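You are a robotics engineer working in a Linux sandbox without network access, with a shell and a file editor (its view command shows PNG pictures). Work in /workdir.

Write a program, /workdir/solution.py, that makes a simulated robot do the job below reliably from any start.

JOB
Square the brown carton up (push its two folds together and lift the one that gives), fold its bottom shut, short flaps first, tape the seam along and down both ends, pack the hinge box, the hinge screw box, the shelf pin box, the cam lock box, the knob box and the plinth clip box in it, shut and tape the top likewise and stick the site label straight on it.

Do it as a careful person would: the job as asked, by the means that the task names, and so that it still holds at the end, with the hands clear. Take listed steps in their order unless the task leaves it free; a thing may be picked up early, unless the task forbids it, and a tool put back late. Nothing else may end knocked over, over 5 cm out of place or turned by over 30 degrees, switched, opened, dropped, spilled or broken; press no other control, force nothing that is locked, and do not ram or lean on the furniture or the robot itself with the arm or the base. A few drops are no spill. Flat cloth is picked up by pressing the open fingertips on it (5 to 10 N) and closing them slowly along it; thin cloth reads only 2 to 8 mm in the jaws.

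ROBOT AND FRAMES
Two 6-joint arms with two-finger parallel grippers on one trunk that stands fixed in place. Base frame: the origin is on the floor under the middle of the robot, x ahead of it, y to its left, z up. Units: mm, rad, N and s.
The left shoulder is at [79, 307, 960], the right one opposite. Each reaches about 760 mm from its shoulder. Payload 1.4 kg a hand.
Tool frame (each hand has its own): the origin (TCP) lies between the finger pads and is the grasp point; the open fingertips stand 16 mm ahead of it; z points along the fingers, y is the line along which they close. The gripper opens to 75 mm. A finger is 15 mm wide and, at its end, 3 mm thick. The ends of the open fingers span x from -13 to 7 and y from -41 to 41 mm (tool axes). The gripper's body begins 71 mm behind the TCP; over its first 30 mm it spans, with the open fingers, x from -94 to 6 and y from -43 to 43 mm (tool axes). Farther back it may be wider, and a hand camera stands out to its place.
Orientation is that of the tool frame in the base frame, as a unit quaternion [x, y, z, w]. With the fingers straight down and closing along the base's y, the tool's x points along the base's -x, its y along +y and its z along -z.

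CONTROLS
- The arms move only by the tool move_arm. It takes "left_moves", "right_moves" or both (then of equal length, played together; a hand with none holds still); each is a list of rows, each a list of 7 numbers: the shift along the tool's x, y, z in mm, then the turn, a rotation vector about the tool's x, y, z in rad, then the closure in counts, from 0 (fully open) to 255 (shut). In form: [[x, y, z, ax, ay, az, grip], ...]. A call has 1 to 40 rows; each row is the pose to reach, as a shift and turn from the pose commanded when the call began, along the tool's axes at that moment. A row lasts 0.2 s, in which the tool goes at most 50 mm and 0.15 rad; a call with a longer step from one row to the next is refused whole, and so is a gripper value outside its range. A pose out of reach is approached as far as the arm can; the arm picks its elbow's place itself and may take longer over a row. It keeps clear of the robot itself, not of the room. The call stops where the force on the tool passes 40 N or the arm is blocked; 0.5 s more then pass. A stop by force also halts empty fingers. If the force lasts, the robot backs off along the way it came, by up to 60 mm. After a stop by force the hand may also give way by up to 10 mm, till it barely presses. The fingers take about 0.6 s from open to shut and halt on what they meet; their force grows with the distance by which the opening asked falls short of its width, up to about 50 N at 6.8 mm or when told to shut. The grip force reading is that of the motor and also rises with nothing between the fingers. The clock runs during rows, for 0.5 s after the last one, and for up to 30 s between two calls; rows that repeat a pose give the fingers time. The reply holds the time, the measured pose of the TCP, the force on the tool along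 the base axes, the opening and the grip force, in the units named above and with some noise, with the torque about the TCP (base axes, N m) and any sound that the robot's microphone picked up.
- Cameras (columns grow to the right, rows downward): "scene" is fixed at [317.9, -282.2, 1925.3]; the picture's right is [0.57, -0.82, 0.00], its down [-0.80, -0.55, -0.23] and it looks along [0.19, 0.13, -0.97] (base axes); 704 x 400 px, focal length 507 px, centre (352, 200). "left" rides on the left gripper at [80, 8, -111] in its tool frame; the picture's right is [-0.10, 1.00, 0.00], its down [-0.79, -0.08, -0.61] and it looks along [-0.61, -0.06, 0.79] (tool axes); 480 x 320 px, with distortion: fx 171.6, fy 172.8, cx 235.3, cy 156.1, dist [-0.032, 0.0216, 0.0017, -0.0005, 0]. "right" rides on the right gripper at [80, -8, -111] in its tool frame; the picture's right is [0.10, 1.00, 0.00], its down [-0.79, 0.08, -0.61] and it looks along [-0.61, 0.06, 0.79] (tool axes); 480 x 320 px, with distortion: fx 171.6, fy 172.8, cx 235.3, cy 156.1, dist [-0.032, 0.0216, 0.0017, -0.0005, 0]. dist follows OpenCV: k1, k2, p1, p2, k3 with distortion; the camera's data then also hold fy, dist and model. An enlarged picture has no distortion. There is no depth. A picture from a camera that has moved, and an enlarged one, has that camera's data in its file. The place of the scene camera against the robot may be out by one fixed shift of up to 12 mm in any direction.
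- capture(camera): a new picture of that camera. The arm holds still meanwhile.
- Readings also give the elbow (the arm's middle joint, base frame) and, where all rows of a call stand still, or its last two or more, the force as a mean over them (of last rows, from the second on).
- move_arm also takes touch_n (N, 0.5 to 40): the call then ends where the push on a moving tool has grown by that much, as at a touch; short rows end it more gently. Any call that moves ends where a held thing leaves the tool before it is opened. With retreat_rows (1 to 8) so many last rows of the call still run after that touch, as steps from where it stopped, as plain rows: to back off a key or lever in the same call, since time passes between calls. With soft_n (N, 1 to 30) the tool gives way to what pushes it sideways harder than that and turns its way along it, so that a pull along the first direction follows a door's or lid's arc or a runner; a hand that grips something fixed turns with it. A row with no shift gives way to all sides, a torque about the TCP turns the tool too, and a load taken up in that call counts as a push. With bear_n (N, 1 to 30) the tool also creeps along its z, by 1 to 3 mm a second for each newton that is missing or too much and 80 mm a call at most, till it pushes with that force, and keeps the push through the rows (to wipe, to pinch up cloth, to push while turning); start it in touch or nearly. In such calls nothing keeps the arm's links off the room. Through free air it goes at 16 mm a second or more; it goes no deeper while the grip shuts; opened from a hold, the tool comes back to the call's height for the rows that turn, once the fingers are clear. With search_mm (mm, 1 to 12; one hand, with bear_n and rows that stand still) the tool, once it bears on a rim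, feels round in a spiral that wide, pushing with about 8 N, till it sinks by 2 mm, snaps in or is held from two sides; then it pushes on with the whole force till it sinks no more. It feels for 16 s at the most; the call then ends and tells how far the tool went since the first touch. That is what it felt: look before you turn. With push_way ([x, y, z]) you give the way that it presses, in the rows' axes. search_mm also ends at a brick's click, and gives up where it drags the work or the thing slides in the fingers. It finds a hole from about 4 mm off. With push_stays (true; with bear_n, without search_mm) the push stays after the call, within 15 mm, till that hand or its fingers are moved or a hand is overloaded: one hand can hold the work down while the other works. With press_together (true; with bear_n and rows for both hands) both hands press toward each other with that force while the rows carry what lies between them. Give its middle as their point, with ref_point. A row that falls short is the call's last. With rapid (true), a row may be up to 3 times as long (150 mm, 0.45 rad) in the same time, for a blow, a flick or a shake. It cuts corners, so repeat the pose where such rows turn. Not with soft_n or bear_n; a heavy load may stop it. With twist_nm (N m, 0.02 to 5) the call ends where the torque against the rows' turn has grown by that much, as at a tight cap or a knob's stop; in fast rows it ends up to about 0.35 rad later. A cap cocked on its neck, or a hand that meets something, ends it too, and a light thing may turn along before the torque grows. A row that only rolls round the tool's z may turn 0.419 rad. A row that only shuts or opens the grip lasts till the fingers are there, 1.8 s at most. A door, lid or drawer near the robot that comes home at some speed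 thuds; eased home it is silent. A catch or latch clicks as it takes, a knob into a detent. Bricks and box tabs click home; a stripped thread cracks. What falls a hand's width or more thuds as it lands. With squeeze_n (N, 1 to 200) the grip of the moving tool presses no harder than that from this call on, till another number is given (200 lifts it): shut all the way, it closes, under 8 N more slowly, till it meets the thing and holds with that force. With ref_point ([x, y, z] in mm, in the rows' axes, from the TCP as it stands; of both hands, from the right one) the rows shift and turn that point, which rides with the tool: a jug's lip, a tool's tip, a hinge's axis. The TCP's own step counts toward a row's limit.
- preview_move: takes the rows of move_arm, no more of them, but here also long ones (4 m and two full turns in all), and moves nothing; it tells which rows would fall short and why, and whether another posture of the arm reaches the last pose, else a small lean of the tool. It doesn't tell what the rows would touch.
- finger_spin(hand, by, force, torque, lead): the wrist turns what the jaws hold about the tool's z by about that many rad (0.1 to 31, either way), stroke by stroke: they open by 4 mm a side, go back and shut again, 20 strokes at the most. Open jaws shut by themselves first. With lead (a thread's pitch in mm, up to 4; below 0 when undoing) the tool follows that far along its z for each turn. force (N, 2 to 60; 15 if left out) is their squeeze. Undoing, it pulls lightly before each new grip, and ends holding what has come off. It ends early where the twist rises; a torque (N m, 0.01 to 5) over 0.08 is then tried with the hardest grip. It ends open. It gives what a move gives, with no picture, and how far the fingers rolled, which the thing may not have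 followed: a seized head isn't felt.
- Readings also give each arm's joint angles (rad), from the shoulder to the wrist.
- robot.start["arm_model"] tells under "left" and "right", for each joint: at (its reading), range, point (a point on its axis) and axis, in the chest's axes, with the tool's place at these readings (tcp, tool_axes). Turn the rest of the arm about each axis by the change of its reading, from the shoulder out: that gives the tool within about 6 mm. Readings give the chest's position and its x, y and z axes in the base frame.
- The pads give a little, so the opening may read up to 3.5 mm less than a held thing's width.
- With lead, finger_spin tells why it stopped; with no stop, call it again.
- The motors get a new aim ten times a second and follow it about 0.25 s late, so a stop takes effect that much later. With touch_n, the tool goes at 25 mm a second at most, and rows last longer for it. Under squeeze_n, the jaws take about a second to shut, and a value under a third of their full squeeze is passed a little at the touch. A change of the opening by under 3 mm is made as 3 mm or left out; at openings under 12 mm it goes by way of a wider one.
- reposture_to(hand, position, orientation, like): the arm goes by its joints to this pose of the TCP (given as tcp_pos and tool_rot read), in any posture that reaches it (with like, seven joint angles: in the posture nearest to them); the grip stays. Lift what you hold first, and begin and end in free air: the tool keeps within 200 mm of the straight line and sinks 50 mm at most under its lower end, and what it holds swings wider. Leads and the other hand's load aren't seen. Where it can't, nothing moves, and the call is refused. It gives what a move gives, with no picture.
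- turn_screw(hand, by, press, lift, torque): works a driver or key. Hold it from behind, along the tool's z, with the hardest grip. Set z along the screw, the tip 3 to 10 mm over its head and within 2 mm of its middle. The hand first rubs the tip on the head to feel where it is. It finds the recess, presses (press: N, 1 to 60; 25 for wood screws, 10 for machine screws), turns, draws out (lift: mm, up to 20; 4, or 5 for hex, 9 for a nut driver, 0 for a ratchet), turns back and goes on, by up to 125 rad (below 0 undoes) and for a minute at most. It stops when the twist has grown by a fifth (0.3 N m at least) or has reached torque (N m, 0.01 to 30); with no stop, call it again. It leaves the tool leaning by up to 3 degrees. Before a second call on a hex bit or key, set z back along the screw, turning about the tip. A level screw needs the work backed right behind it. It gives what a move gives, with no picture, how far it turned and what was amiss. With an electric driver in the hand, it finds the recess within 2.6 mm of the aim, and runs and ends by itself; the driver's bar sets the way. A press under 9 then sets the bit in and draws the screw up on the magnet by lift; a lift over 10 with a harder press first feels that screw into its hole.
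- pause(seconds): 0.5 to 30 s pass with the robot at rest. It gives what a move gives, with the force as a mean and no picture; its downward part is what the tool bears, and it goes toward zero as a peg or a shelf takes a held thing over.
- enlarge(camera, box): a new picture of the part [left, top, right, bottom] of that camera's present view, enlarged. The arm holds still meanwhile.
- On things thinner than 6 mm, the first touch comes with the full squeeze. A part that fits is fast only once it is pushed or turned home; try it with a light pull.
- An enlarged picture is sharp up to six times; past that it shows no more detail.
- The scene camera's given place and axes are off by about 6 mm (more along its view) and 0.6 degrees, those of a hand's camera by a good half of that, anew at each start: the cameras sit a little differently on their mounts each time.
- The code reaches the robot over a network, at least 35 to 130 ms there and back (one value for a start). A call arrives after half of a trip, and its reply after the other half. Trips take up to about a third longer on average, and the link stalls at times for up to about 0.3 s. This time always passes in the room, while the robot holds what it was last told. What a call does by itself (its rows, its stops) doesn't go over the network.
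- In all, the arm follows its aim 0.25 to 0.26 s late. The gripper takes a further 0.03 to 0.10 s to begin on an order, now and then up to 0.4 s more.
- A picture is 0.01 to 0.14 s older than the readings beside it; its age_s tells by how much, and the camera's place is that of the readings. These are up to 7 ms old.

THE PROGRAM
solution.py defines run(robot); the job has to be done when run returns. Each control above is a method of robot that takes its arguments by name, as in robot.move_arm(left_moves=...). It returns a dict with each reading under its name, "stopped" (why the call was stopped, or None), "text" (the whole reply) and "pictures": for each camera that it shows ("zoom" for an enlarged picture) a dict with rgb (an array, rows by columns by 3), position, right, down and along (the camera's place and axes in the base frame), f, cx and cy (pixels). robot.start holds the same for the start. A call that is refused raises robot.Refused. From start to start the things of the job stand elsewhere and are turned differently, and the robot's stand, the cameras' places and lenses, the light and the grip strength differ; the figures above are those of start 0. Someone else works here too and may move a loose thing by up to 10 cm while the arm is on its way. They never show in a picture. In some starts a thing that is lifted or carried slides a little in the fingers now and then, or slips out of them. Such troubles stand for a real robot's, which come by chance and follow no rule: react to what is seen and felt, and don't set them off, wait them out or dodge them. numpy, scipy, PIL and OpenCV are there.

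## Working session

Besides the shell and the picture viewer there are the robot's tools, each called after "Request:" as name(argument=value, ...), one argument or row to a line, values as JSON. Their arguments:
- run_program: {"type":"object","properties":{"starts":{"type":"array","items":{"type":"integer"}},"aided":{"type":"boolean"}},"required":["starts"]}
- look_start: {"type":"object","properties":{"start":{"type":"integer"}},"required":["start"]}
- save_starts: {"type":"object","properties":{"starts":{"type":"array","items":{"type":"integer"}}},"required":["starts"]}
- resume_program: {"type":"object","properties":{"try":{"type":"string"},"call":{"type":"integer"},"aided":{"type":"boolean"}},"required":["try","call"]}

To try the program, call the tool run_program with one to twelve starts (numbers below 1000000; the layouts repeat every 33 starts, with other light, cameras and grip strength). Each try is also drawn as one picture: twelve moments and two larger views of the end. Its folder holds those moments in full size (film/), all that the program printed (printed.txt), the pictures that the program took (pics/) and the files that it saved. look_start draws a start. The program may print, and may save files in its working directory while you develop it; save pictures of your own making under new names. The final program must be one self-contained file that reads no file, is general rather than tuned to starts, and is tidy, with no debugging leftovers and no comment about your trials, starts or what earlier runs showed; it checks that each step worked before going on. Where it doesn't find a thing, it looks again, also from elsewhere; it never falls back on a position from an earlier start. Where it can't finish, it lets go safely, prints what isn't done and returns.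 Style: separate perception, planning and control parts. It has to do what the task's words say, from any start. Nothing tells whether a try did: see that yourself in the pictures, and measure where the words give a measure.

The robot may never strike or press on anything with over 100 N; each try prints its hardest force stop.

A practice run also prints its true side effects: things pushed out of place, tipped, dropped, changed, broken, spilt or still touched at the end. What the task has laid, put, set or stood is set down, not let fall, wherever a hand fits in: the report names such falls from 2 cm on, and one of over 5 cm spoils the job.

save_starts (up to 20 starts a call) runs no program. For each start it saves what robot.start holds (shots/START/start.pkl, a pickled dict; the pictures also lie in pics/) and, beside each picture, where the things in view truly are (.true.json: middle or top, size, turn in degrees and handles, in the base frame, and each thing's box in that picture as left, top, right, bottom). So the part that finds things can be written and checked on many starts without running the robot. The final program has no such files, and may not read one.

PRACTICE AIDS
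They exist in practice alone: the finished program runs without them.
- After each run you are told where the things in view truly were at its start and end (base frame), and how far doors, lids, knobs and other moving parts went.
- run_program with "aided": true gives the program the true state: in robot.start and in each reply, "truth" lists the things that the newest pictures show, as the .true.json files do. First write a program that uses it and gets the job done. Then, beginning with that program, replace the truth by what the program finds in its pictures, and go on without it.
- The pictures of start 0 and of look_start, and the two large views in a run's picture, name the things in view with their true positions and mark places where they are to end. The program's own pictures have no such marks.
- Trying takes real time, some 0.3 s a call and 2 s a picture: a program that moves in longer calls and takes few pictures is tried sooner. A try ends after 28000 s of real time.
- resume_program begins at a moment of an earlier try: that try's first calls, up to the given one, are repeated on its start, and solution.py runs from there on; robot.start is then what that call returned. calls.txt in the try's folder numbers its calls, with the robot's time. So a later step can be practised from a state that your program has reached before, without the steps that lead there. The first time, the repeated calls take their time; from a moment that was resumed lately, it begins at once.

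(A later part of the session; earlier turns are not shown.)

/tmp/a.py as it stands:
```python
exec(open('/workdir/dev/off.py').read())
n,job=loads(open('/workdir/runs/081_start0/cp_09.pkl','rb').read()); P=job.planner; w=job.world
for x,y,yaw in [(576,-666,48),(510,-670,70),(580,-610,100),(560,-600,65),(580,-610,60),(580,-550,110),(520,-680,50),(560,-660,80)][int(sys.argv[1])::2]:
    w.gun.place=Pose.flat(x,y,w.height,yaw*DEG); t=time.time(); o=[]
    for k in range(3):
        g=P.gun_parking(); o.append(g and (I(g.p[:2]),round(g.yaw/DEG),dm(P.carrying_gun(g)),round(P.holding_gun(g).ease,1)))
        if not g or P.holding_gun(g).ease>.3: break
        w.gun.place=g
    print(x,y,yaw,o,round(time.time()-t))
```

```bash
cd /workdir/dev; cat h_planner.py; cat n_lookout.py
```

```text
# ======================================================================================
# Planning: where to do what
# ======================================================================================

class Planner:
    """Suits the manoeuvres to the world and picks the places for them."""

    GOOD = 0.45

    def __init__(self, arms, world):
        self.arms, self.world, self.rated = arms, world, {}

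    def suit(self, manoeuvre, *touched, balls=None):
        return manoeuvre.suited(self.arms, Obstacles(self.world.blocks(*touched), balls))

    def supposing(self, **things):
        """A planner for the world as it would be with these things changed."""
        planner = copy.copy(self)
        planner.world = copy.copy(self.world)
        vars(planner.world).update(things)
        return planner

    def room_round(self, balls, *touched):
        """The least distance of some balls from what stands on the table."""
        return Obstacles(self.world.blocks(*touched)[1:]).gaps(balls).min()

    def places(self, xs, ys, yaws):
        return [Pose.flat(x, y, self.world.height, yaw) for x, y, yaw in itertools.product(xs, ys, yaws)]

    def squaring(self, *gone):
        """The anchor and the fork that open the carton where it lies, and the ease of it all."""
        carton = self.world.carton
        base = carton.base()

        @functools.cache
        def after_shift(shift):
            swept = np.vstack([carton.opened(spread * DEG, shift).balls() for spread in (75, 145)])
            room = self.room_round(swept, carton, *gone) / 12
            square = carton.opened(math.pi / 2, shift)
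            strayed = square.supposed(place=square.place.moved((-10, -30, 0)))
            return room if room < 0 else min(room, self.standing_up(square).ease, self.standing_up(strayed).ease + 0.3)

        @functools.cache
        def suited(kind, shift, along):
            return self.suit(kind(base, shift=shift, along=along, spread=carton.spread / DEG), carton, *gone)

        def ease_of(option):
            found = min(after_shift(option[0]), ((base @ (option[1], 125, 0))[0] - self.world.edge - 15) / 10)
            for kind in (Anchor, Fork):
                found = found - 1 if found < 0 else min(found, suited(kind, *option).ease)
            return found

        options = itertools.product((0, 25, 50, 75, 100), (0, -18, 18, -32, 32))
        best, found = choose(options, ease_of, lambda option: option[0] / 500 + abs(option[1]) / 300)
        return suited(Anchor, *best), suited(Fork, *best), found

    def making_room(self, good_enough):
        """Where the gun and then the flat carton have to go for the squaring; None for each that may stay."""
        carton, gun = self.world.carton, self.world.gun
        if self.squaring()[2] > good_enough:
            return None, None

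        def ease_of(place):
            moved = carton.supposed(place=place)
            if place is carton.place:
                return min(self.GOOD, self.squaring(gun)[2]) / self.GOOD
            found = min(self.room_round(moved.balls(), carton, gun) / 10, (place.p[0] - self.world.edge - 95) / 10)
            found = found if found < 0 else min(found, *(slide.ease for slide in self.sliding(place, gun)))
            found = found if found < 0 else min(found, self.supposing(carton=moved).squaring(gun)[2])
            return min(self.GOOD, found) / self.GOOD

        x, y, _ = carton.place.p
        places = self.places(x + vec(0, -35, 35, -70, 70, 100), y + vec(0, -25, -50, 25, 50),
                             {carton.place.yaw, np.clip(carton.place.yaw, -3 * DEG, 8 * DEG)})
        place, _ = choose([carton.place, *places], ease_of,
                          lambda place: 0.1 * (place is not carton.place) + carton.place.gap(place)[0] / 500)
        later = self.supposing(carton=carton.supposed(place=place))
        blocked = later.squaring()[2] < 0.8 * min(self.GOOD, later.squaring(gun)[2])
        blocked |= place is not carton.place and Obstacles(gun.blocks()).gaps(later.world.carton.balls()).min() < 8
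        return self.gun_aside(later) if blocked else None, None if place is carton.place else place

    def sliding(self, goal, *gone):
        carton = self.world.carton
        return [self.suit(Slide(carton.place, goal=goal, side=side), carton, *gone) for side in SIDES]

    def carrying_gun(self, goal):
        """The manoeuvre that lays the gun down at a goal; its ease takes in the room that the gun has there."""
        gun = self.world.gun
        balls = gun.load(goal).balls
        room = min(self.room_round(balls, gun) / 15, (balls[:, 0].min() - self.world.edge + 25) / 20)
        if room < 0:
            return GunCarry(gun.place, ease=room - 1)
        if gun.place not in self.rated:
            self.rated[gun.place] = self.suit(GunCarry(gun.place, goal=gun.place), gun).ease
        kind = GunCarry if self.rated[gun.place] > 0.05 or gun.place.yaw < 40 * DEG else GunTurn
        carry = self.suit(kind(gun.place, goal=goal), gun)
        return carry.varied(ease=min(room, carry.ease))

    def gun_aside(self, later):
        gun = self.world.gun

        def ease_of(place):
            moved = gun.supposed(place=place)
            found = min(self.carrying_gun(place).ease, later.room_round(gun.load(place).balls, gun) / 15)
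            found = found if found < 0 else min(found, later.supposing(gun=moved).squaring()[2])
            return min(self.GOOD, found) / self.GOOD

        x, y, _ = gun.place.p
        places = self.places(x + vec(0, -50, 40, -100), y - vec(30, 60, 90, 120), vec(15, 0, -15) * DEG)
        return choose(places, ease_of, lambda place: np.dot(gun.place.gap(place), (1 / 500, 0.2)))[0]

    def holding_gun(self, place):
        return self.suit(GunHold(place), self.world.gun)

    def taping(self, grasp):
        return self.suit(Stroke(self.world.carton.top(), grasp=grasp), self.world.carton)

    def steadying(self, stroke, *touched):
        return self.suit(Steady(stroke.frame), *touched, balls=stroke.balls(self.arms["right"]) + (0, 0, 0, 10))

    def gun_parking(self):
        """Where to lay the gun so that it can be taken for taping and is out of the carton's way.

        If it can't be brought there in one go, a place on the way; None if it is as well off where it is.
        """
        world = self.world
        at_work = [world.carton.standing(self.work_place(shut, world.gun), shut) for shut in (False, True)]
        carton = Obstacles([block for each in (world.carton, *at_work) for block in each.blocks()])

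        def ease_of(place, manoeuvres=(self.holding_gun, self.carrying_gun)):
            found = min(1, (carton.gaps(world.gun.load(place).balls).min() - 30) / 30)
            for manoeuvre in manoeuvres:
                found = found - 1 if found < 0 else min(found, manoeuvre(place).ease)
            return found

        def off_course(place):
            return math.dist(place.p[:2], (410, -550)) / 400

        yaws = vec(35, 45, 55, 65) * DEG
        best, found = choose(self.places(range(380, 501, 30), range(-505, -641, -15), yaws), ease_of, off_course)
        if found < 0:
            yaws = world.gun.place.yaw + vec(0, -25, 25, -50, 50) * DEG
            best, found = choose(self.places((400, 440, 480), (-560, -600, -640), yaws),
                                 lambda place: ease_of(place, [self.carrying_gun]), off_course)
        return best if found > max(0, ease_of(world.gun.place, [self.holding_gun]) + 0.2) else None

    def gun_return(self):
        """Where to put the gun back: as it was found, or as near to that as the hand has room for."""
        home = self.world.gun.home
        places = self.places(*home.p[:2, None] + vec(0, -13, 13, -25, 25), home.yaw + vec(0, 11, -11, -21) * DEG)
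        return choose(places, lambda place: min(1, self.carrying_gun(place).ease / self.GOOD),
                      lambda place: np.dot(home.gap(place), (0.01, 1)))[0]

    def handling(self, place, shut):
        """How easily the arms do their most awkward work on a carton that stands at this place."""
        key, world = (*place.p, place.yaw, shut), self.world
        if key not in self.rated:
            carton, movable = Carton().standing(place, shut), (world.carton, world.gun, *world.boxes)
            stroke = Stroke(carton.top(), grasp=GunHold(None, pitch=105).grasp())
            grasp = BoxGrasp(None, box=world.boxes[0], pitch=84, lean=0, twist=0).grasp()
            awkward = [NearFlap(carton.crease(Carton.NEAR), start=0), FarFlap(carton.crease(Carton.FAR), start=0),
                       RightFlap(carton.crease(Carton.RIGHT)), stroke,
                       *[Stow(place, slot=Pose.flat(30, 0, 7, -math.pi / 2), grasp=grasp)] * shut]
            found = min(self.suit(manoeuvre, *movable).ease for manoeuvre in awkward)
            self.rated[key] = found if found < 0 else min(found, self.steadying(stroke, *movable).ease)
        return self.rated[key]

    def work_place(self, shut, *gone):
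        """Where to stand the carton: well within reach and clear of everything, in the end also of the gun's home."""
        world = self.world
        standing = world.carton.standing(Pose(), shut).balls()
        obstacles = Obstacles(world.blocks(world.carton, *gone)[1:])
        gun_at_home = Obstacles(world.gun.supposed(place=world.gun.home).blocks())

        def ease_of(place):
            balls = placed(place, standing)
            found = min(obstacles.gaps(balls).min() / 30, gun_at_home.gaps(balls).min() / 20 if shut else 1,
                        (place.p[0] - world.edge - 90) / 20)
            return found - 2 if found < 0.2 else min(found, self.handling(place, shut))

        places = self.places(range(425, 501, 15), range(-330, -224, 15), vec(21, 24, 27) * DEG)
        best = Pose.flat(455, -285, world.height, 24 * DEG)
        return choose(places, ease_of, lambda place: np.dot(best.gap(place), (1 / 200, 1)))[0]

    def standing_up(self, carton):
        edge = carton.place.stepped((carton.depth(), -85 * math.cos(carton.spread), 0))
        length = carton.depth() + Carton.HALF_HEIGHT + Carton.FLAP
        landing = EX * (Carton.HALF_WIDTH - (15 if carton.other_end_shut else 0))
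        goal = self.work_place(carton.other_end_shut).stepped(-landing)
        return self.suit(StandUp(edge, goal=goal, length=length, landing=landing), carton)

    def dragging(self):
        """The manoeuvre that takes the standing carton to its work place; None if it is near enough."""
        carton = self.world.carton
        goal = self.work_place(carton.other_end_shut)
        shift, angle = carton.place.gap(goal)
        if shift < 14 and angle < 2.5 * DEG:
            return None
        crease, goal = (each.crease(Carton.NEAR) for each in (carton, carton.supposed(place=goal)))
        left, _, near, _ = carton.flaps / DEG
        drags = [EndDrag(crease, goal=goal, angle=near)] * int(left > 70 and not carton.taped)
        drags += [Drag(crease, goal=goal)] * int(near < 15)
        return max((self.suit(drag, carton) for drag in drags), key=lambda drag: drag.ease, default=None)

    def laying_down(self):
        """For both hands, the manoeuvre that lays the carton down with its open end toward the robot."""
        world, carton = self.world, self.world.carton
        foot = carton.place.stepped((Carton.HALF_WIDTH, 0, 0))

        @functools.cache
        def suited(goal, side):
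            return self.suit(LayDown(foot, goal=goal, side=side), carton)

        def ease_of(goal):
            laid = carton.laid_down(goal)
            from_edge = laid.corners()[:, 0].min() - world.edge
            found = min(1, self.room_round(laid.balls(), carton) / 40, (from_edge - 5) / 20)
            for side in SIDES:
                found = found - 1 if found < 0 else min(found, suited(goal, side).ease)
            return found if found < 0 else min(found, self.standing_up(laid).ease)

        goals = self.places(range(290, 441, 25), range(-200, -291, -30), vec(5, 14) * DEG)
        best, _ = choose(goals, ease_of, lambda goal: math.dist(goal.p[:2], (365, -245)) / 400)
        return [suited(best, side) for side in SIDES]

    def taking_box(self, box, sides=("right",), **given):
        def merit(grasp):
            return grasp.ease - (abs(grasp.pitch - 84) / 4 + abs(grasp.lean) + abs(grasp.twist)) / 100

        options = [self.suit(BoxGrasp(end, box=box, side=side, **given), box) for side in sides for end in box.ends()]
        return max(options, key=merit)

    def fetching(self, box, pitch):
        """The grasps that bring a box into the right hand at this pitch: that one alone, or by way of another place."""
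        plain = dict(lean=0, twist=0)
        direct = self.taking_box(box, pitch=pitch, **plain)
        if direct.ease > self.GOOD:
            return [direct]
        first = self.taking_box(box, SIDES)

        def laying(goal):
            return self.suit(first.varied(frame=goal, **plain), box)

        def ease_of(goal):
            found = min(1, self.room_round(box.load(goal).balls, box) / 30, (goal.p[0] - self.world.edge - 45) / 15)
            found = found - 2 if found < 0 else min(found, laying(goal).ease)
            moved = box.supposed(place=goal)
            return found - 1 if found < 0 else min(found, self.taking_box(moved, pitch=pitch, **plain).ease)

        yaws = vec(0, -25, 25, -55, 55, -85, 85) * DEG
        goals = self.places(range(270, 541, 30), range(-90, 211, 30), yaws) + self.places(*box.place.p[:2, None], yaws)
        goal, found = choose(goals, ease_of, lambda goal: math.dist(goal.p[:2], (380, 0)) / 500 + abs(goal.yaw) / 10)
        return [direct] if direct.ease > min(first.ease, found) else [first, laying(goal).varied(ease=found)]

    def sweeping(self, box):
        """The sweep that topples a box toward where there is most room for it."""
        def rated(side, course):
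            sweep = self.suit(Sweep(Pose(box.place.p), side=side, course=course), box)
            ahead = balls_at([sweep.at(along, 20).pose @ TIP for along in (50, 90)], 0.0)
            x, y = ahead[-1, :2]
            room = min(self.room_round(ahead, box), x - self.world.edge, self.world.leftmost + 40 - y)
            return sweep.varied(ease=min(3 * sweep.ease, room / 100))

        return max(itertools.starmap(rated, itertools.product(SIDES, range(0, 360, 30))), key=lambda sweep: sweep.ease)

    def next_box(self):
        """The grasps for the first of the loose boxes that the hands have room to fetch."""
        pitch, plans = 55 if len(self.world.carton.contents) < 2 else 84, []
        for box in self.world.loose_boxes():
            plans.append(self.fetching(box, pitch))
            if min(grasp.ease for grasp in plans[-1]) > 0.2:
                break
        return max(plans, key=lambda plan: min(grasp.ease for grasp in plan))

    def slot(self, box):
        """Where the next box goes in the carton: two rows from the right wall on, then on top of these.

        The left end stays empty, so that its flap can be bent far enough in.
        """
        contents = self.world.carton.contents
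        row, side = contents[len(contents) % 2::2], 1 if len(contents) % 2 else -1
        if len(row) < 2:
            y, z = sum(each.length + 9 for each in row) + box.length / 2 - 111, 7
        else:
            y, z = -14, 6 + max(each.height for each in row)
        return Pose.flat(side * (box.width / 2 + 4.5), y, z, -math.pi / 2)

    def stowing(self, grasp):
        carton = self.world.carton
        return self.suit(Stow(carton.place, slot=self.slot(grasp.box), grasp=grasp.grasp()), carton)

    def labelling(self):
        """How to take the label, and how to lay it along the seam on the near half of the carton's top."""
        world = self.world
        close_work = self.supposing(carton=world.carton.supposed(place=world.carton.place.moved(-6 * EZ)))

        @functools.cache
        def suited(side, twist, roll, way):
            place = world.carton.top() @ Pose.flat(-37, 0, 2 - Label.HEIGHT, way * DEG)
            hold = dict(side=side, twist=twist, roll=roll)
            grasp = self.suit(LabelGrasp(world.label.place, **hold), world.label)
            return grasp, close_work.suit(LabelLaying(place, **hold))

        options = [("left", 0, 90, -90), ("left", 0, -90, -90), ("left", -15, 90, -90), ("left", -30, 90, -90),
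                   ("right", -45, 90, 90), ("right", -60, 90, 90), ("right", -30, 90, 90), ("right", 0, -90, -90)]
        best, _ = choose(options, lambda option: min(each.ease for each in suited(*option)),
                         lambda option: 0.04 * options.index(option))
        return suited(*best)

    def dabbing(self):
        label, carton = self.world.label, self.world.carton
        return self.suit(Dab(Pose.flat(*label.place.p[:2], carton.top().p[2] + 2, carton.place.yaw)), carton)


# ======================================================================================
# Control: looking
# ======================================================================================

class Lookout:
    """Takes the pictures and keeps the world up to date with them."""

    ASIDE = {"left": (75, -15, 115, 65, 0, 0), "right": (-100, -15, 115, 65, 0, 0)}
    SURVEY_POSTURES = {
        "left": ((-5, 10, 100, 10, -45, 105), (-60, 0, 145, 15, 50, 100), (-10, -10, 90, 75, 0, 15),
                 (-30, 10, 70, 80, -20, -15), (-35, -10, 100, 55, -20, -55), (-50, 10, 105, 15, 5, -100),
                 (-15, 10, 130, -15, -50, -95), (20, 0, 120, 80, -50, -105)),
        "right": ((-70, 10, 115, 55, 60, 95), (-25, -10, 145, 65, 65, 85), (-5, 10, 135, -30, 70, 100),
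                  (55, -10, 130, 20, -15, 65), (15, 10, 100, 45, 0, -10), (75, -5, 145, 75, -65, -55),
                  (55, 10, 90, 70, -20, -105), (-5, -5, 125, -15, 60, -85))}
    ANY_YAW, SLIGHT_YAW = np.arange(0, 180, 15) * DEG, np.arange(-48, 49, 8) * DEG

    def __init__(self, rig, world):
        self.rig, self.world, self.drift, self.whites = rig, world, Pose(), {}
        self.wide = {camera: View(picture, camera) for camera, picture in rig.robot.start["pictures"].items()}
        self.seats = {side: hand.read.inv() @ self.wide[side].told for side, hand in rig.hands.items()}

    def whole(self, camera):
        """The camera's whole view as it is placed now, without a new picture."""
        wide = self.wide[camera]
        wide.pose = self.rig.hands[camera].at @ self.seats[camera] if camera in SIDES else self.drift @ wide.told
        return wide

    def view(self, camera, points=None):
        """A new picture of the part of a camera's view that holds these points."""
        wide, hand = self.whole(camera), self.rig.hands.get(camera)
        box = (0, 0, *wide.size) if points is None else wide.box_round(points)
        reply = self.rig.robot.enlarge(camera=camera, box=[int(value) for value in box])
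        view = View(reply["pictures"]["zoom"], camera, hand and hand.read)
        view.pose = hand.arm.camera(hand.read, view.told)[0] if hand else self.drift @ view.told
        view.white = self.whites.get(camera, view.white)
        for each in self.rig.hands.values():
            parts = arm_parts(each.arm, each.arm.joints(each.read) + each.arm.offsets, each.at, each.gap)
            if each is hand:
                view.hide(parts[:3], 2)
            else:
                view.hide(parts, 6)
                view.hide([placed(each.at, each.load.balls)], 2)
        return view

    def region(self, centre, half, height):
        return cuboid((-half[0], -half[1], 0), (*half, height)) + centre

    def step_aside(self, hand):
        self.rig.travel(hand, Step(hand.arm.chain(vec(*self.ASIDE[hand.side]) * DEG)[1]), self.world.blocks())

    def clear_away(self, hands):
        """Take these hands aside as far as they have a free way; one may have to wait for the other."""
        waiting = list(hands)
        for hand in waiting * 2:
            if hand in waiting:
                with contextlib.suppress(Barred):
                    self.step_aside(hand)
                    waiting.remove(hand)

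    def shows(self, camera, point):
        wide = self.whole(camera)
        return (wide.pose.inv() @ point)[2] > 60 and np.all(np.abs(wide.project(point) / wide.size - 0.5) < 0.5)

    def views_of(self, thing, corners, reach):
        """New pictures round a thing's corners from each camera that has them in view and doesn't carry it."""
        points = cuboid(corners.min(0) - (reach, reach, 0), corners.max(0) + (reach, reach, 0))
        carriers = [side for side, hand in self.rig.hands.items() if hand.thing and hand.thing.name == thing.name]
        views = [self.view(camera, points) for camera in self.wide
                 if camera not in carriers and self.shows(camera, points.mean(0))]
        on_table = thing.loose and thing is not self.world.carton
        return [self.screened(view, points.mean(0)) for view in views] if on_table else views

    def screened(self, view, point):
        """The view, with those of the carton's panels marked that stand before a point."""
        for screen in self.world.carton.screens(view.pose.p, point):
            fill_hull(view.hidden, view.project(screen))
        return view

    def find(self, thing):
        """Locate a thing anew: where it was, then farther round, then with the hands looking from elsewhere.

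        If it may also be in other states, the one that matches best is taken. A surprise needs a better match.
        """
        for stage, needed in enumerate(((0.6, 0.72), (thing.enough, 0.72), (thing.enough, 0.6), (thing.enough,) * 2)):
            states = [state.supposed() for state in (thing, *thing.other_states)]
            corners = np.vstack([state.corners() for state in states])
            if stage > 1:
                self.look_from_elsewhere(corners.mean(0), 110 + 90 * stage)
            reach, turns = (thing.strays, thing.turns) if stage else (25, vec(0, -6, 6) * DEG)
            views = self.views_of(thing, corners, reach + 5)
            fits = {state: fit for state in states
                    if views and (fit := state.locate(views, state.place.p, (reach, reach), state.place.yaw + turns))}
            best = max(fits, key=lambda state: fits[state].agreement + 0.03 * (state is states[0]), default=None)
            surprise = best is not states[0] or thing.place.gap(best.place)[0] > 30
            if best and fits[best].agreement > needed[int(surprise)] and fits[best].spread[:2].max() < thing.vaguest:
                vars(thing).update(vars(best), other_states=())
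                return
        raise Trouble(f"the {thing.name} is not to be seen")

    def look_from_elsewhere(self, point, distance):
        """Let the idle hands watch a point; those that can't get out of the other cameras' way."""
        idle = [hand for hand in self.rig.hands.values() if not hand.busy]
        self.clear_away([hand for hand in idle if not self.watch(hand, point, distance=distance)])

    def glimpse(self, thing):
        """Take as the rough place of a thing whose outline can't be made out that of its colour."""
        rough = thing.supposed()
        if not rough.spot(self.views_of(thing, thing.corners(), 145), thing.place.p, (140, 140), self.ANY_YAW):
            raise Trouble(f"the {thing.name} is not to be seen")
        thing.place = rough.place

    def long_flap_stands(self):
        carton = self.world.carton
        views = self.views_of(carton, np.vstack([carton.corners(), carton.top() @ (EZ * 55)]), 10)
        log('   sprung', *(carton.looks_sprung(flap, views) for flap in (Carton.NEAR, Carton.FAR)))  # dev
        return any(carton.looks_sprung(flap, views) > 0.55 for flap in (Carton.NEAR, Carton.FAR))

    def gun_in_hand(self, place):
        """The gun's place in the right hand's tool frame as that hand's camera sees it, searched from this one."""
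        view = self.view("right")
        view.pose, view.hidden = self.seats["right"], np.zeros_like(view.hidden)
        return Gun.in_hand(view, place)

    def watch(self, hand, point, taken=np.zeros((0, 4)), **given):
        """Take a hand to where its camera sees a point, clear of the room taken; False if it gets to none."""
        glance, blocks = Glance(Pose(point), side=hand.side, camera=self.seats[hand.side], **given), self.world.blocks()
        taken = np.vstack([taken, self.rig.hands[other(hand.side)].balls()]) + (0, 0, 0, 35)
        glance = glance.suited({hand.side: hand.arm}, Obstacles(blocks, taken))
        if glance.ease > 0.2:
            with contextlib.suppress(Barred):
                self.rig.travel(hand, Step(glance.outline()[0].pose), blocks)
                return True
        return False

    def give_way(self, hand, point, taken):
        """Take an idle hand out of the room that the other arm needs, if possible to where it sees a point."""
        if Obstacles(self.world.STAND[1:2], taken).gaps(hand.balls()).min() < 35 and not self.watch(hand, point, taken):
            self.step_aside(hand)

    def boxes_moved(self):
        """Look from above whether the loose boxes are still where they were, and find those that are not."""
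        boxes = self.world.loose_boxes()
        view = boxes and self.view("scene", np.vstack([box.corners() + shift for box in boxes for shift in (-20, 20)]))
        missing = {box: box.place for box in boxes if box.missing_from(self.screened(view, box.place.p))}
        for box in missing:
            self.find(box)
        return any(box.place.gap(place)[0] > 8 for box, place in missing.items())

    def searches(self):
        """For each thing, the middle and half size of the part of the table to search, and its yaws."""
        world, z = self.world, self.world.height
        searches = {box: (vec(480, 140, z), (290, 300), self.ANY_YAW) for box in world.boxes}
        searches[world.carton] = (vec(460, -280, z), (200, 220), self.SLIGHT_YAW)
        searches[world.gun] = (vec(500, -610, z), (220, 200), self.SLIGHT_YAW)
        searches[world.label] = (vec(620, 60, z), (180, 220), self.SLIGHT_YAW)
        searches[world.card] = (vec(700, -220, z), (250, 250), self.SLIGHT_YAW / 2)
        return searches

    def survey(self):
        """Look at the table from above and from both hands, calibrate, and locate everything."""
        rig, world = self.rig, self.world
        for hand in (rig.right, rig.left):
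            self.step_aside(hand)
        self.whites["scene"] = table_colour([self.view("scene")], world.height)
        overviews = [self.view("scene", self.region((x, y, world.height), half, 60))
                     for x, y, half in ((480, 140, (270, 270)), (480, -400, (280, 370)), (740, -220, (260, 400)))]
        close = {side: self.tour(hand) for side, hand in rig.hands.items()}
        self.make_out(overviews + close["left"] + close["right"])
        for hand in rig.hands.values():
            hand.aim = hand.arm.real(hand.told)
        world.surveyed = True

    def tour(self, hand):
        """Pictures of the table from a hand in a round of postures."""
        views = []
        for posture in self.SURVEY_POSTURES[hand.side]:
            self.rig.travel(hand, Step(hand.arm.chain(vec(*posture) * DEG)[1]), self.world.blocks())
            self.rig.note(self.rig.robot.pause(seconds=0.5))
            views.append(self.view(hand.side))
        self.step_aside(hand)
        self.whites[hand.side] = table_colour(views, self.world.height)
        for view in views:
            view.white = self.whites[hand.side]
        return views

    def make_out(self, views):
        """Calibrate on the plainest things, calibrate again on more of them, and make sure of the rest."""
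        world, calibration = self.world, None
        arms = {side: hand.arm for side, hand in self.rig.hands.items()}
        *bright_boxes, dark_box = sorted(world.boxes, key=lambda box: isinstance(box, DarkBox))
        for large, reaches in ([world.carton], (75, 20)), ([world.carton, world.gun, world.label], (25,)):
            seen = [thing for thing in large + bright_boxes if thing.spot(views, *self.searches()[thing])]
            for thing in large:
                if thing not in seen:
                    raise Trouble(f"the {thing.name} is nowhere to be seen")
            calibration = Calibration(arms, views, seen, calibration)
            agreeing = calibration.solve(reaches)
            self.drift, world.height = calibration.drift, calibration.height
        if min(agreeing.values()) < 5:
            raise Trouble("the cameras do not agree on what lies on the table")
        dark_box.lookalikes = [world.label.place @ cuboid(*Label.FEEDER)]
        for box in world.boxes:
            if not box.single_out(views, *self.searches()[box]):
                raise Trouble(f"the {box.name} is nowhere to be seen")
        world.card.spot(views, *self.searches()[world.card])
        world.edge = table_edge(views, world.height, world.things())
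        world.leftmost = max(thing.corners()[:, 1].max() for thing in world.things())
```

```bash
cd /workdir/dev; sed -n 1,130p g_moves.py; grep -n "^class" g_moves.py; sed -n '/^class GunCarry/,/^class Stroke/p' g_moves.py
```

```text
# ======================================================================================
# Planning: the manoeuvres (their angles are in degrees)
# ======================================================================================

def sin(degrees):
    return math.sin(degrees * DEG)


def cos(degrees):
    return math.cos(degrees * DEG)


def tilted(point, axis, degrees):
    return Pose(point, turn(axis, degrees * DEG))


class Manoeuvre:
    """The steps of one hand in a frame. Its choices, each listed best first, are made to suit the room."""

    side, choices = "right", {}

    def __init__(self, frame, **given):
        self.frame, self.ease = frame, 0.0
        vars(self).update(given)

    def varied(self, **changes):
        return type(self)(**{**vars(self), **changes})

    def step(self, pose, opening, force=NO_FORCE, part=TIP):
        return Step(self.frame @ pose, opening, self.frame.R @ force, part)

    def load(self):
        return Load()

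    def outline(self):
        """Enough of its steps to judge the room that it needs; the first is where it begins."""
        raise NotImplementedError

    def reaches(self):
        """More steps that have to be within reach."""
        return []

    def balls(self, arm):
        """Balls that cover the arm all through its outline."""
        load = self.load().balls
        return np.vstack([arm_balls(arm, arm.joints(step.pose), np.vstack([hand_balls(step.opening), load]))
                          for step in self.outline()])

    def suited(self, arms, obstacles):
        """The same manoeuvre with its open choices made and its ease rated."""
        free = {name: values for name, values in self.choices.items() if name not in vars(self)}

        def variant(ranks):
            return self.varied(**{name: free[name][rank] for name, rank in zip(free, ranks)})

        def ease_of(ranks):
            trial = variant(ranks)
            arm = arms[trial.side]
            return min([ease(arm, trial.outline(), obstacles, trial.load()),
                        *(arm.room(step.pose) / (12 * DEG) for step in trial.reaches())])

        options = itertools.product(*(range(len(values)) for values in free.values()))
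        best, found = choose(options, ease_of, lambda ranks: 0.06 * sum(ranks))
        return variant(best).varied(ease=found)


class Glance(Manoeuvre):
    """A hand's camera looks at the origin of the frame from that hand's side of the table."""

    choices = dict(distance=(400, 480, 320, 560), slope=(40, 28, 52, 18), bearing=(65, 45, 85, 25, 105),
                   roll=(90, 0, 180))

    def outline(self):
        bearing = -self.bearing if self.side == "left" else self.bearing
        camera = facing((0, 0, 0), bearing, self.slope, self.roll).stepped((0, 0, -self.distance))
        return [self.step(camera @ self.camera.inv(), OPEN)]


class Slide(Manoeuvre):
    """A fingertip on the flat carton that takes it to a goal, together with one of the other hand."""

    choices = dict(pitch=(80, 70, 60), lean=(10, 20), along=(0, -40))

    def at(self, share, up, down=0.0, drag=0.0):
        sign = 1 if self.side == "left" else -1
        frame = self.frame.toward(self.goal, share)
        pose = facing((self.along, 160 * sign, 10 + up), 0, self.pitch, 0, -self.lean * sign, TIP_CORNER)
        way = self.goal @ pose.p - self.frame @ pose.p
        return Step(frame @ pose, SHUT, way * drag / (1 + np.linalg.norm(way)) - EZ * down, TIP_CORNER)

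    def outline(self):
        return [self.at(0, 50), self.at(0, 0), self.at(0.5, 0), self.at(1, 0), self.at(1, 50)]


class Anchor(Manoeuvre):
    """The shut left hand on the table beside the left fold; later it shifts the carton and leans clear of it."""

    side, choices = "left", dict(pitch=(85, 75, 65, 55), lean=(22, 32, 42))

    def at(self, out, up, push=0.0, down=0.0, shifted=0.0, clear=0.0):
        clear = max(clear, np.interp(self.spread, (70, 100), (0, 1)))
        point = (self.along, 125 + out - self.shift * shifted, up)
        pose = facing(point, 0, self.pitch, 0, -self.lean - (45 - self.lean) * clear, TIP_CORNER)
        return self.step(pose, SHUT, vec(0, -push, -down), TIP_CORNER)

    def landing(self):
        return [self.at(5, 10), self.at(4, 4), self.at(0, 3), self.at(0, 0, down=8)]

    def shifting(self):
        return [self.at(0, 0, 2, 2), self.at(-2, 12, 3), self.at(-2, 12, 3, 0, 0.8, 0.3), self.at(-2, 12, 3, 0, 1, 1),
                self.at(0, 0, 2, 5, 1, 1)]

    def leaving(self):
        return [self.at(out, up, shifted=1, clear=1) for out, up in ((0, 0), (8, 20), (60, 75), (150, 130))]

    def outline(self):
        return [self.at(10, 50), self.at(5, 8), self.at(0, 8, shifted=1, clear=1), *self.leaving()[1:]]

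    def reaches(self):
        return self.landing() + self.shifting()


class Fork(Manoeuvre):
    """The open right hand on the right fold: one pad pushes it, and the other finger keeps the top wall down."""

    choices = dict(pitch=(88, 80, 72, 64, 56))
    LEAN = 14.0
    PAD_END = vec(7, -OPEN / 2, 16)
19:class Manoeuvre:
69:class Glance(Manoeuvre):
81:class Slide(Manoeuvre):
97:class Anchor(Manoeuvre):
125:class Fork(Manoeuvre):
163:class StandUp(Manoeuvre):
205:class Drag(Manoeuvre):
221:class EndDrag(Drag):
227:class RightFlap(Manoeuvre):
258:class LeftFlap(Manoeuvre):
285:class Straddle(Manoeuvre):
313:class HoldDown(Manoeuvre):
326:class FarFlap(Manoeuvre):
344:class NearFlap(FarFlap):
351:class Clasp(Manoeuvre):
365:class Press(Manoeuvre):
377:class Steady(Manoeuvre):
399:class Stroke(Manoeuvre):
429:class LayDown(Manoeuvre):
456:class Grasp(Manoeuvre):
472:class GunCarry(Grasp):
492:class GunTurn(GunCarry):
501:class GunHold(Grasp):
510:class BoxGrasp(Grasp):
524:class Sweep(Manoeuvre):
536:class Stow(Manoeuvre):
557:class LabelGrasp(Grasp):
576:class LabelLaying(LabelGrasp):
601:class Dab(Manoeuvre):
class GunCarry(Grasp):
    """By the handle from behind, to lay the gun down at a goal; if need be twisted, so that the gun turns to fit."""

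    choices, rise = dict(pitch=(75, 65, 55, 48, 42), twist=(0, -8, -16, -24, -32, -40, -52)), 55.0

    @property
    def opening(self):
        return min(OPEN, 55 + abs(self.twist) / 2)

    def grasp(self):
        along = np.interp(self.pitch, (55, 75), (-54, -62))
        return facing((along, Gun.HANDLE_Y, Gun.MIDDLE_HEIGHT), self.twist, self.pitch)

    def laying(self):
        return self.varied(frame=self.goal, twist=0)

    def outline(self):
        return Grasp.outline(self) + Grasp.outline(self.laying())


class GunTurn(GunCarry):
    """The same from over the roll, for a gun whose handle points away from the robot."""

    choices = dict(pitch=(85, 75, 65, 55, 47), along=(-85, -115), twist=(0, 16, 32, -16, 48))

    def grasp(self):
        return facing((self.along, Gun.HANDLE_Y, Gun.MIDDLE_HEIGHT), 180 + self.twist, self.pitch)


class GunHold(Grasp):
    """By the handle with the hand turned round, as taping needs it."""

    choices, opening = dict(pitch=(105, 112)), 55.0

    def grasp(self):
        return facing((-45, Gun.HANDLE_Y, Gun.MIDDLE_HEIGHT), 180, self.pitch)


class BoxGrasp(Grasp):
    """By the upper part of a box's long sides; if need be leaning and twisted, so that the box turns to fit."""

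    choices = dict(pitch=(84, 72, 96, 60, 108, 48, 39), spare=(20, 12), lean=(0, 15, -15), twist=(0, 20, -20))

    @property
    def opening(self):
        return min(OPEN, self.box.width + self.spare + 0.6 * abs(self.twist) + 0.3 * abs(self.lean))

    def grasp(self):
        point = ((self.pitch - 90) / 3.5, 0, max(self.box.height - 9, 24 + 0.3 * abs(self.lean)))
        return facing(point, self.twist, self.pitch, 0, self.lean)


class Sweep(Manoeuvre):
    """The fingertips pass over the origin of the frame just above boxes that lie flat, and topple one that doesn't."""

    choices = dict(pitch=(80, 65, 50, 95))

    def at(self, along, up):
        return self.step(facing((along * cos(self.course), along * sin(self.course), up), 0, self.pitch, part=TIP), 24)

    def outline(self):
        return [self.at(*row) for row in ((-65, 110), (-65, 47), (0, 47), (50, 47), (50, 110))]


class Stow(Manoeuvre):
    """Lowers a held box to its slot in the carton, whose place is the frame.

    In the far row the box is set down on its near edge, which keeps the wrist clear of the far flap.
    """

    choices = dict(tilt=(0, 7, 14, 21))

    def at(self, up, opening):
        x, _, z = self.slot.p
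        slot = self.slot.swung(vec(4.5, 0, z), EY, -np.interp(z, (7, 40), (12, 3)) * DEG * (x > 0))
        return self.step(slot.moved(EZ * up) @ self.grasp, opening)

    def above(self, opening):
        place = Pose((-5, 0.7 * self.slot.p[1], 212), turn(EY, -self.tilt * DEG) @ self.slot.R)
        return self.step(place @ self.grasp, opening)

    def outline(self):
        return [self.above(SHUT), self.at(45, SHUT), self.at(0, SHUT)]


class LabelGrasp(Grasp):
    """By the faces of the label's free end, which the fingers bend up by the pitch."""

    choices, opening, rise = dict(pitch=(15, 25, 35, 5, 45)), 26.0, 100.0

    def pinching(self, shift):
        level = facing((0, 0, 0), self.twist, 0, self.roll, part=TIP_CORNER)
        return tilted(Label.PINCH + shift, EY, self.pitch) @ level

    def grasp(self):
        return self.pinching((0, 0, 0))

    def at(self, up, opening, back=0.0):
        return self.step(self.pinching((-back, 0, up + self.pitch / 4 * (opening == SHUT))), opening)

    def outline(self):
        return [self.at(0, self.opening, 35), self.at(0, self.opening, 8), self.at(self.rise, SHUT)]


class LabelLaying(LabelGrasp):
    """Sets the far end of the hanging label on its place, which is the frame, and lowers the rest."""

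    choices = dict(pitch=(25, 35, 45))

    def reach(self, slope, up=0.0):
        """Where the fingers are, from their place on the flat label, when the label rises to them at this slope."""
        length = Label.FREE_LENGTH - np.interp(slope, (10, 30), (3, 0))
        return vec(Label.FREE_LENGTH - length * cos(slope), 0, length * sin(slope) + up)

    def hover(self):
        return self.reach(Label.droop(self.pitch), 30)

    def lowering(self):
        slopes = np.linspace(Label.droop(self.pitch), 10, 5)
        return [self.step(self.pinching(self.reach(slope)), SHUT) for slope in slopes]

    def leaving(self):
        rows = (0, 0), (32, 0), (45, 30)
        return [self.step(self.pinching(self.reach(10, up) - EX * back), 12) for back, up in rows]

    def outline(self):
        return [self.step(self.pinching(self.hover()), SHUT), *self.leaving()]


class Dab(Manoeuvre):
    """The right fingertips press the label on, from its middle outward; the frame lies on the label."""

    choices = dict(pitch=(80, 70, 60), roll=(90, -90))

    def at(self, across, along, up, force=0.0):
        return self.step(facing((across, along, up + 2), 0, self.pitch, self.roll, part=TIP), SHUT, -EZ * force)

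    def dabs(self):
        spots = [(across, sign * along) for along in (7, 21, 35, 49) for sign in (1, -1) for across in (20, -20)]
        rows = (12, 0), (0, 7), (0, 7), (0, 7), (12, 0), (12, 0)
        return [self.at(*spot, up, force) for spot in spots for up, force in rows]

    def outline(self):
        return [self.at(0, 0, 45), *(self.at(across, along, 0, 7) for across in (20, -20) for along in (49, -49))]
```

```bash
cd /workdir/dev; cat m_rig.py; cat exp/b.py; cat exp/a.py; cat build.py
```

```text
# ======================================================================================
# Control: the robot's calls in terms of real poses in the base frame
# ======================================================================================

# A row of a call: the real pose aimed at, the opening, and the pose that the robot is told for it.
Row = collections.namedtuple("Row", "aim opening told")


class Hand:
    """What one hand was told and what it reads."""

    def __init__(self, side):
        self.side, self.arm = side, Arm(side)
        self.read = self.told = self.aim = self.gap = None
        self.opening, self.in_step = OPEN, False
        self.set_free()

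    def set_free(self):
        self.thing, self.grasp, self.load, self.busy = None, None, Load(), False

    def take(self, thing, grasp):
        self.thing, self.grasp, self.load, self.busy = thing, grasp, thing.load(grasp.grasp().inv()), True

    def lose_aim(self, read):
        self.told, self.aim, self.in_step = read, self.arm.real(read), False

    def holds(self, thing):
        return abs(self.gap - thing.width) < 9

    def place_of_load(self, height):
        """The place at this height straight under what the hand carries."""
        pose = self.at @ self.grasp.grasp().inv()
        return Pose.flat(*pose.p[:2], height, pose.yaw)

    @property
    def at(self):
        return self.arm.real(self.read)

    def push(self, part=TIP):
        """The force that a part of the hand exerts, judged by how far the soft arm is held off its aim."""
        return self.arm.push(self.read, self.told, part, self.load)

    def shape(self):
        """Balls that cover the hand and its load, in the tool frame."""
        return np.vstack([hand_balls(self.gap), self.load.balls])

    def balls(self):
        return arm_balls(self.arm, self.arm.joints(self.read) + self.arm.offsets, self.shape())


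class Rig:
    """Turns paths of the hands into the robot's calls."""

    ROW_TIME, LONGEST_ROW = 0.2, (48.0, 0.144)

    def __init__(self, robot):
        self.robot, self.heard = robot, []
        self.hands = {side: Hand(side) for side in SIDES}
        self.left, self.right = self.hands.values()
        self.note(robot.start)
        for hand in self.hands.values():
            hand.told = hand.aim = hand.read

    def note(self, reply):
        for side, hand in self.hands.items():
            hand.read = Pose(reply[side + "_tcp_pos"], Rotation.from_quat(reply[side + "_tool_rot"]).as_matrix())
            hand.gap = reply[side + "_finger_gap"]
        for sounds in re.findall("heard: (.*)", reply["text"]):
            self.heard += sounds.split(", ")
        return reply

    def move(self, speed=200.0, spin=0.6, settle=0, left=None, right=None, **options):
        """Go through waypoints, each a step, a pose or an opening."""
        paths = {hand: self._waypoints(hand, path)
                 for hand, path in ((self.left, left), (self.right, right)) if path is not None}
        rows = self._rows(paths, speed, spin)
        for hand in rows:
            rows[hand] += rows[hand][-1:] * settle
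            allowed = min(-0.03, hand.arm.room(hand.aim) - 0.01)
            if any(hand.arm.room(pose) < max(allowed, -0.5) for pose, _ in rows[hand]):
                raise Trouble(f"the {hand.side} hand cannot reach that far")
            rows[hand] = [Row(aim, opening, hand.arm.reading(aim)) for aim, opening in rows[hand]]
        while any(rows.values()):
            rows = self._shortened(rows)
            count = min(self._rows_in_one_call(hand, rows[hand]) for hand in rows)
            done = self._play({hand: rows[hand][:count] for hand in rows}, options)
            rows = {hand: rows[hand][done:] for hand in rows}

    @staticmethod
    def _waypoints(hand, path):
        points = [(hand.aim, hand.opening)]
        for goal in path if isinstance(path, list) else [path]:
            aim, opening = points[-1]
            if isinstance(goal, (Pose, Step)):
                step = Step(goal) if isinstance(goal, Pose) else goal
                aim, goal = hand.arm.aim(step, hand.load), step.opening
            points.append((aim, opening if goal is None else goal))
        return points

    def _rows(self, paths, speed, spin):
        """Cut the hands' paths into rows of equal time, keeping the hands in step."""
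        count = max(map(len, paths.values()))
        paths = {hand: path + path[-1:] * (count - len(path)) for hand, path in paths.items()}
        times = [0.0]
        for k in range(1, count):
            gaps = np.array([path[k - 1][0].gap(path[k][0]) for path in paths.values()])
            needed = (gaps / (speed, spin)).max() / self.ROW_TIME
            times.append(times[-1] + (needed if needed > 1e-6 else 1.0))
        rows = {hand: [] for hand in paths}
        for place in np.interp(np.linspace(0, times[-1], math.ceil(times[-1]) + 1)[1:], times, range(count)):
            k = max(1, math.ceil(place - 1e-9))
            for hand, path in paths.items():
                rows[hand].append((path[k - 1][0].toward(path[k][0], place - k + 1), path[k][1]))
        return rows

    @staticmethod
    def _shortened(rows):
        """Cut rows that are too long into parts, such as the first one after a stop."""
        pairs = {hand: list(zip([Row(hand.aim, hand.opening, hand.told), *steps], steps))
                 for hand, steps in rows.items()}
        gaps = np.array([[a.told.gap(b.told) for a, b in each] for each in pairs.values()])
        counts = 1 + (gaps / Rig.LONGEST_ROW).max(axis=(0, 2)).astype(int)
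        return {hand: [Row(a.aim.toward(b.aim, share), b.opening, a.told.toward(b.told, share))
                       for (a, b), count in zip(each, counts) for share in np.linspace(0, 1, count + 1)[1:]]
                for hand, each in pairs.items()}

    @staticmethod
    def _rows_in_one_call(hand, rows):
        for count, row in enumerate(rows[:40]):
            if hand.aim.gap(row.aim)[1] > 2.0:
                return count
        return min(40, len(rows))

    def _play(self, rows, options):
        """One call; returns the number of rows that it did."""
        moves = {}
        for hand, steps in rows.items():
            shifts = [hand.told.inv() @ row.told for row in steps]
            moves[hand.side + "_moves"] = [[*shift.p.tolist(), *rotvec(shift.R).tolist(), self._closure(row.opening)]
                                           for shift, row in zip(shifts, steps)]
        resting = {hand: hand.read for hand in self.hands.values() if hand not in rows}
        try:
            reply = self.note(self.robot.move_arm(**moves, **options))
        except self.robot.Refused as refusal:
            raise Trouble(f"a move was refused: {refusal}") from refusal
        news = " ".join(line for line in reply["text"].split("\n") if re.search("^stopped in|out of reach", line))
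        last_row = re.search(r"row (\d+)", news)
        done = min(int(last_row[1]) if last_row else math.inf, *map(len, rows.values()))
        for hand, steps in rows.items():
            hand.aim, hand.opening, hand.told = steps[done - 1]
        if reply["stopped"] or news:
            named = [self.hands[side] for side in re.findall("(left|right) hand", news)] or rows
            for hand in rows if reply["stopped"] else named:
                hand.lose_aim(hand.read)
            if reply["stopped"]:
                self._press_on(resting)
            if "left the tool" not in news or any(hand.load.weight for hand in named):
                raise Trouble(news or reply["stopped"])
        return done

    def _press_on(self, resting):
        """A stop also makes the robot aim a resting hand at where it stood; one that was pressing has to go on."""
        for hand, read in resting.items():
            aim = hand.aim
            hand.lose_aim(read)
            if hand.busy and not hand.thing:
                self.move(100, **{hand.side: aim})

    @staticmethod
    def _closure(opening):
        return round(255 * (1 - min(max(opening / OPEN, 0), 1)))

    def travel(self, hand, step, blocks, speed=220.0):
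        """Go through free air to a step, round the blocks and the other arm."""
        opening = hand.opening if step.opening is None else step.opening
        shape = hand.shape() if opening == hand.opening else np.vstack([hand.shape(), hand_balls(opening)])
        obstacles = Obstacles(blocks, self.hands[other(hand.side)].balls())
        way = plan_way(hand.arm, hand.at, step.pose, shape, obstacles, 25.0)
        if way is None:
            raise Barred(f"there is no free way for the {hand.side} hand")
        self.move(speed, **{hand.side: [Step(pose, opening) for pose in way]})
        self.get_in_step(hand)

    def stop_pushing(self, hands):
        if hands:
            with contextlib.suppress(Trouble):
                self.move(**{hand.side: hand.at for hand in hands})

    def let_go(self, hand):
        """Open the fingers if they hold something, and back off along them."""
        hand.set_free()
        opening = min(hand.gap + 20, OPEN) if hand.gap > hand.opening + 0.3 else hand.opening
        ways = [hand.at.stepped(-EZ * back).moved(EZ * up) for back, up in ((55, 15), (55, 0), (25, 0), (0, 25))]
        with contextlib.suppress(Trouble):
            way = next((way for way in ways if hand.arm.room(way) > 0.02), hand.at)
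            self.move(100, **{hand.side: [opening, opening, way]})

    def get_in_step(self, hand):
        """After a stop the robot's own aim is only roughly known; a move by the joints sets it anew."""
        if not hand.in_step:
            with contextlib.suppress(self.robot.Refused):
                self.note(self.robot.reposture_to(hand=hand.side, position=hand.told.p.tolist(),
                                                  orientation=Rotation.from_matrix(hand.told.R).as_quat().tolist()))
                hand.in_step = True
SEED=2
def run(robot):
    job=begin(robot); rig=job.rig; T=job.taper; w=job.world; rng=np.random.default_rng(SEED); h=rig.right
    job.turner.straighten(); job.folder.shut()
    for k in range(9):
        try:
            hold=job.persist(T.take_gun, functools.partial(job.eyes.find, w.gun))
        except Trouble as e:
            log('GAVE UP',e); break
        stroke=job.planner.taping(hold.grasp())
        back=rng.random()<0.5
        if back: rig.travel(h,stroke.at(-150,70,75),w.blocks()); goal=hold.at(70,SHUT)
        else: rig.travel(h,hold.at(70,SHUT),w.blocks()); goal=stroke.outline()[0]
        way=plan_way(h.arm,h.at,goal.pose,h.shape(),Obstacles(w.blocks(),rig.left.balls()),25.)
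        f=rng.uniform(0.45,0.7) if back else rng.uniform(0.05,0.3); i=int(len(way)*f)
        try: rig.move(220,right=[Step(p,SHUT) for p in way[:i]]+[Step(p,25.) for p in way[i:i+8]])
        except Trouble as e: pass
        g=h.at@hold.grasp().inv(); log('DROP',back,round(f,2),I(g@Gun.BALANCE-(0,0,770)),round(g.yaw/DEG),round(math.acos(g.R[2,2])/DEG))
        h.gap=0; Skill(job).recover([h])
        v=zoom((450,-560,760),330); cv2.imwrite(f'drop_{k}.jpg',v.rgb[...,::-1])
        try: job.eyes.find(w.gun)
        except Trouble as e:
            log('GAVE UP',e); break
    job.eyes.clear_away([h]); v=zoom((450,-560,760),330); cv2.imwrite(f'drop_9.jpg',v.rgb[...,::-1])

import sys,glob
# usage: build.py exp.py [checkpoint.pkl]   |  build.py final
parts=sorted(glob.glob('/workdir/dev/[a-z]_*.py'))
src=''.join(open(p).read() for p in parts)
if sys.argv[1]=='final':
    src=''.join(l for l in src.splitlines(True) if not l.rstrip().endswith('# dev'))
else:
    src+=open('/workdir/dev/devtools.py').read()+'\nRESUME = %r\n'%([open(a,'rb').read() for a in sys.argv[2:]],)+open(sys.argv[1]).read()
compile(src,'solution.py','exec')
open('/workdir/solution.py','w').write(src)
```

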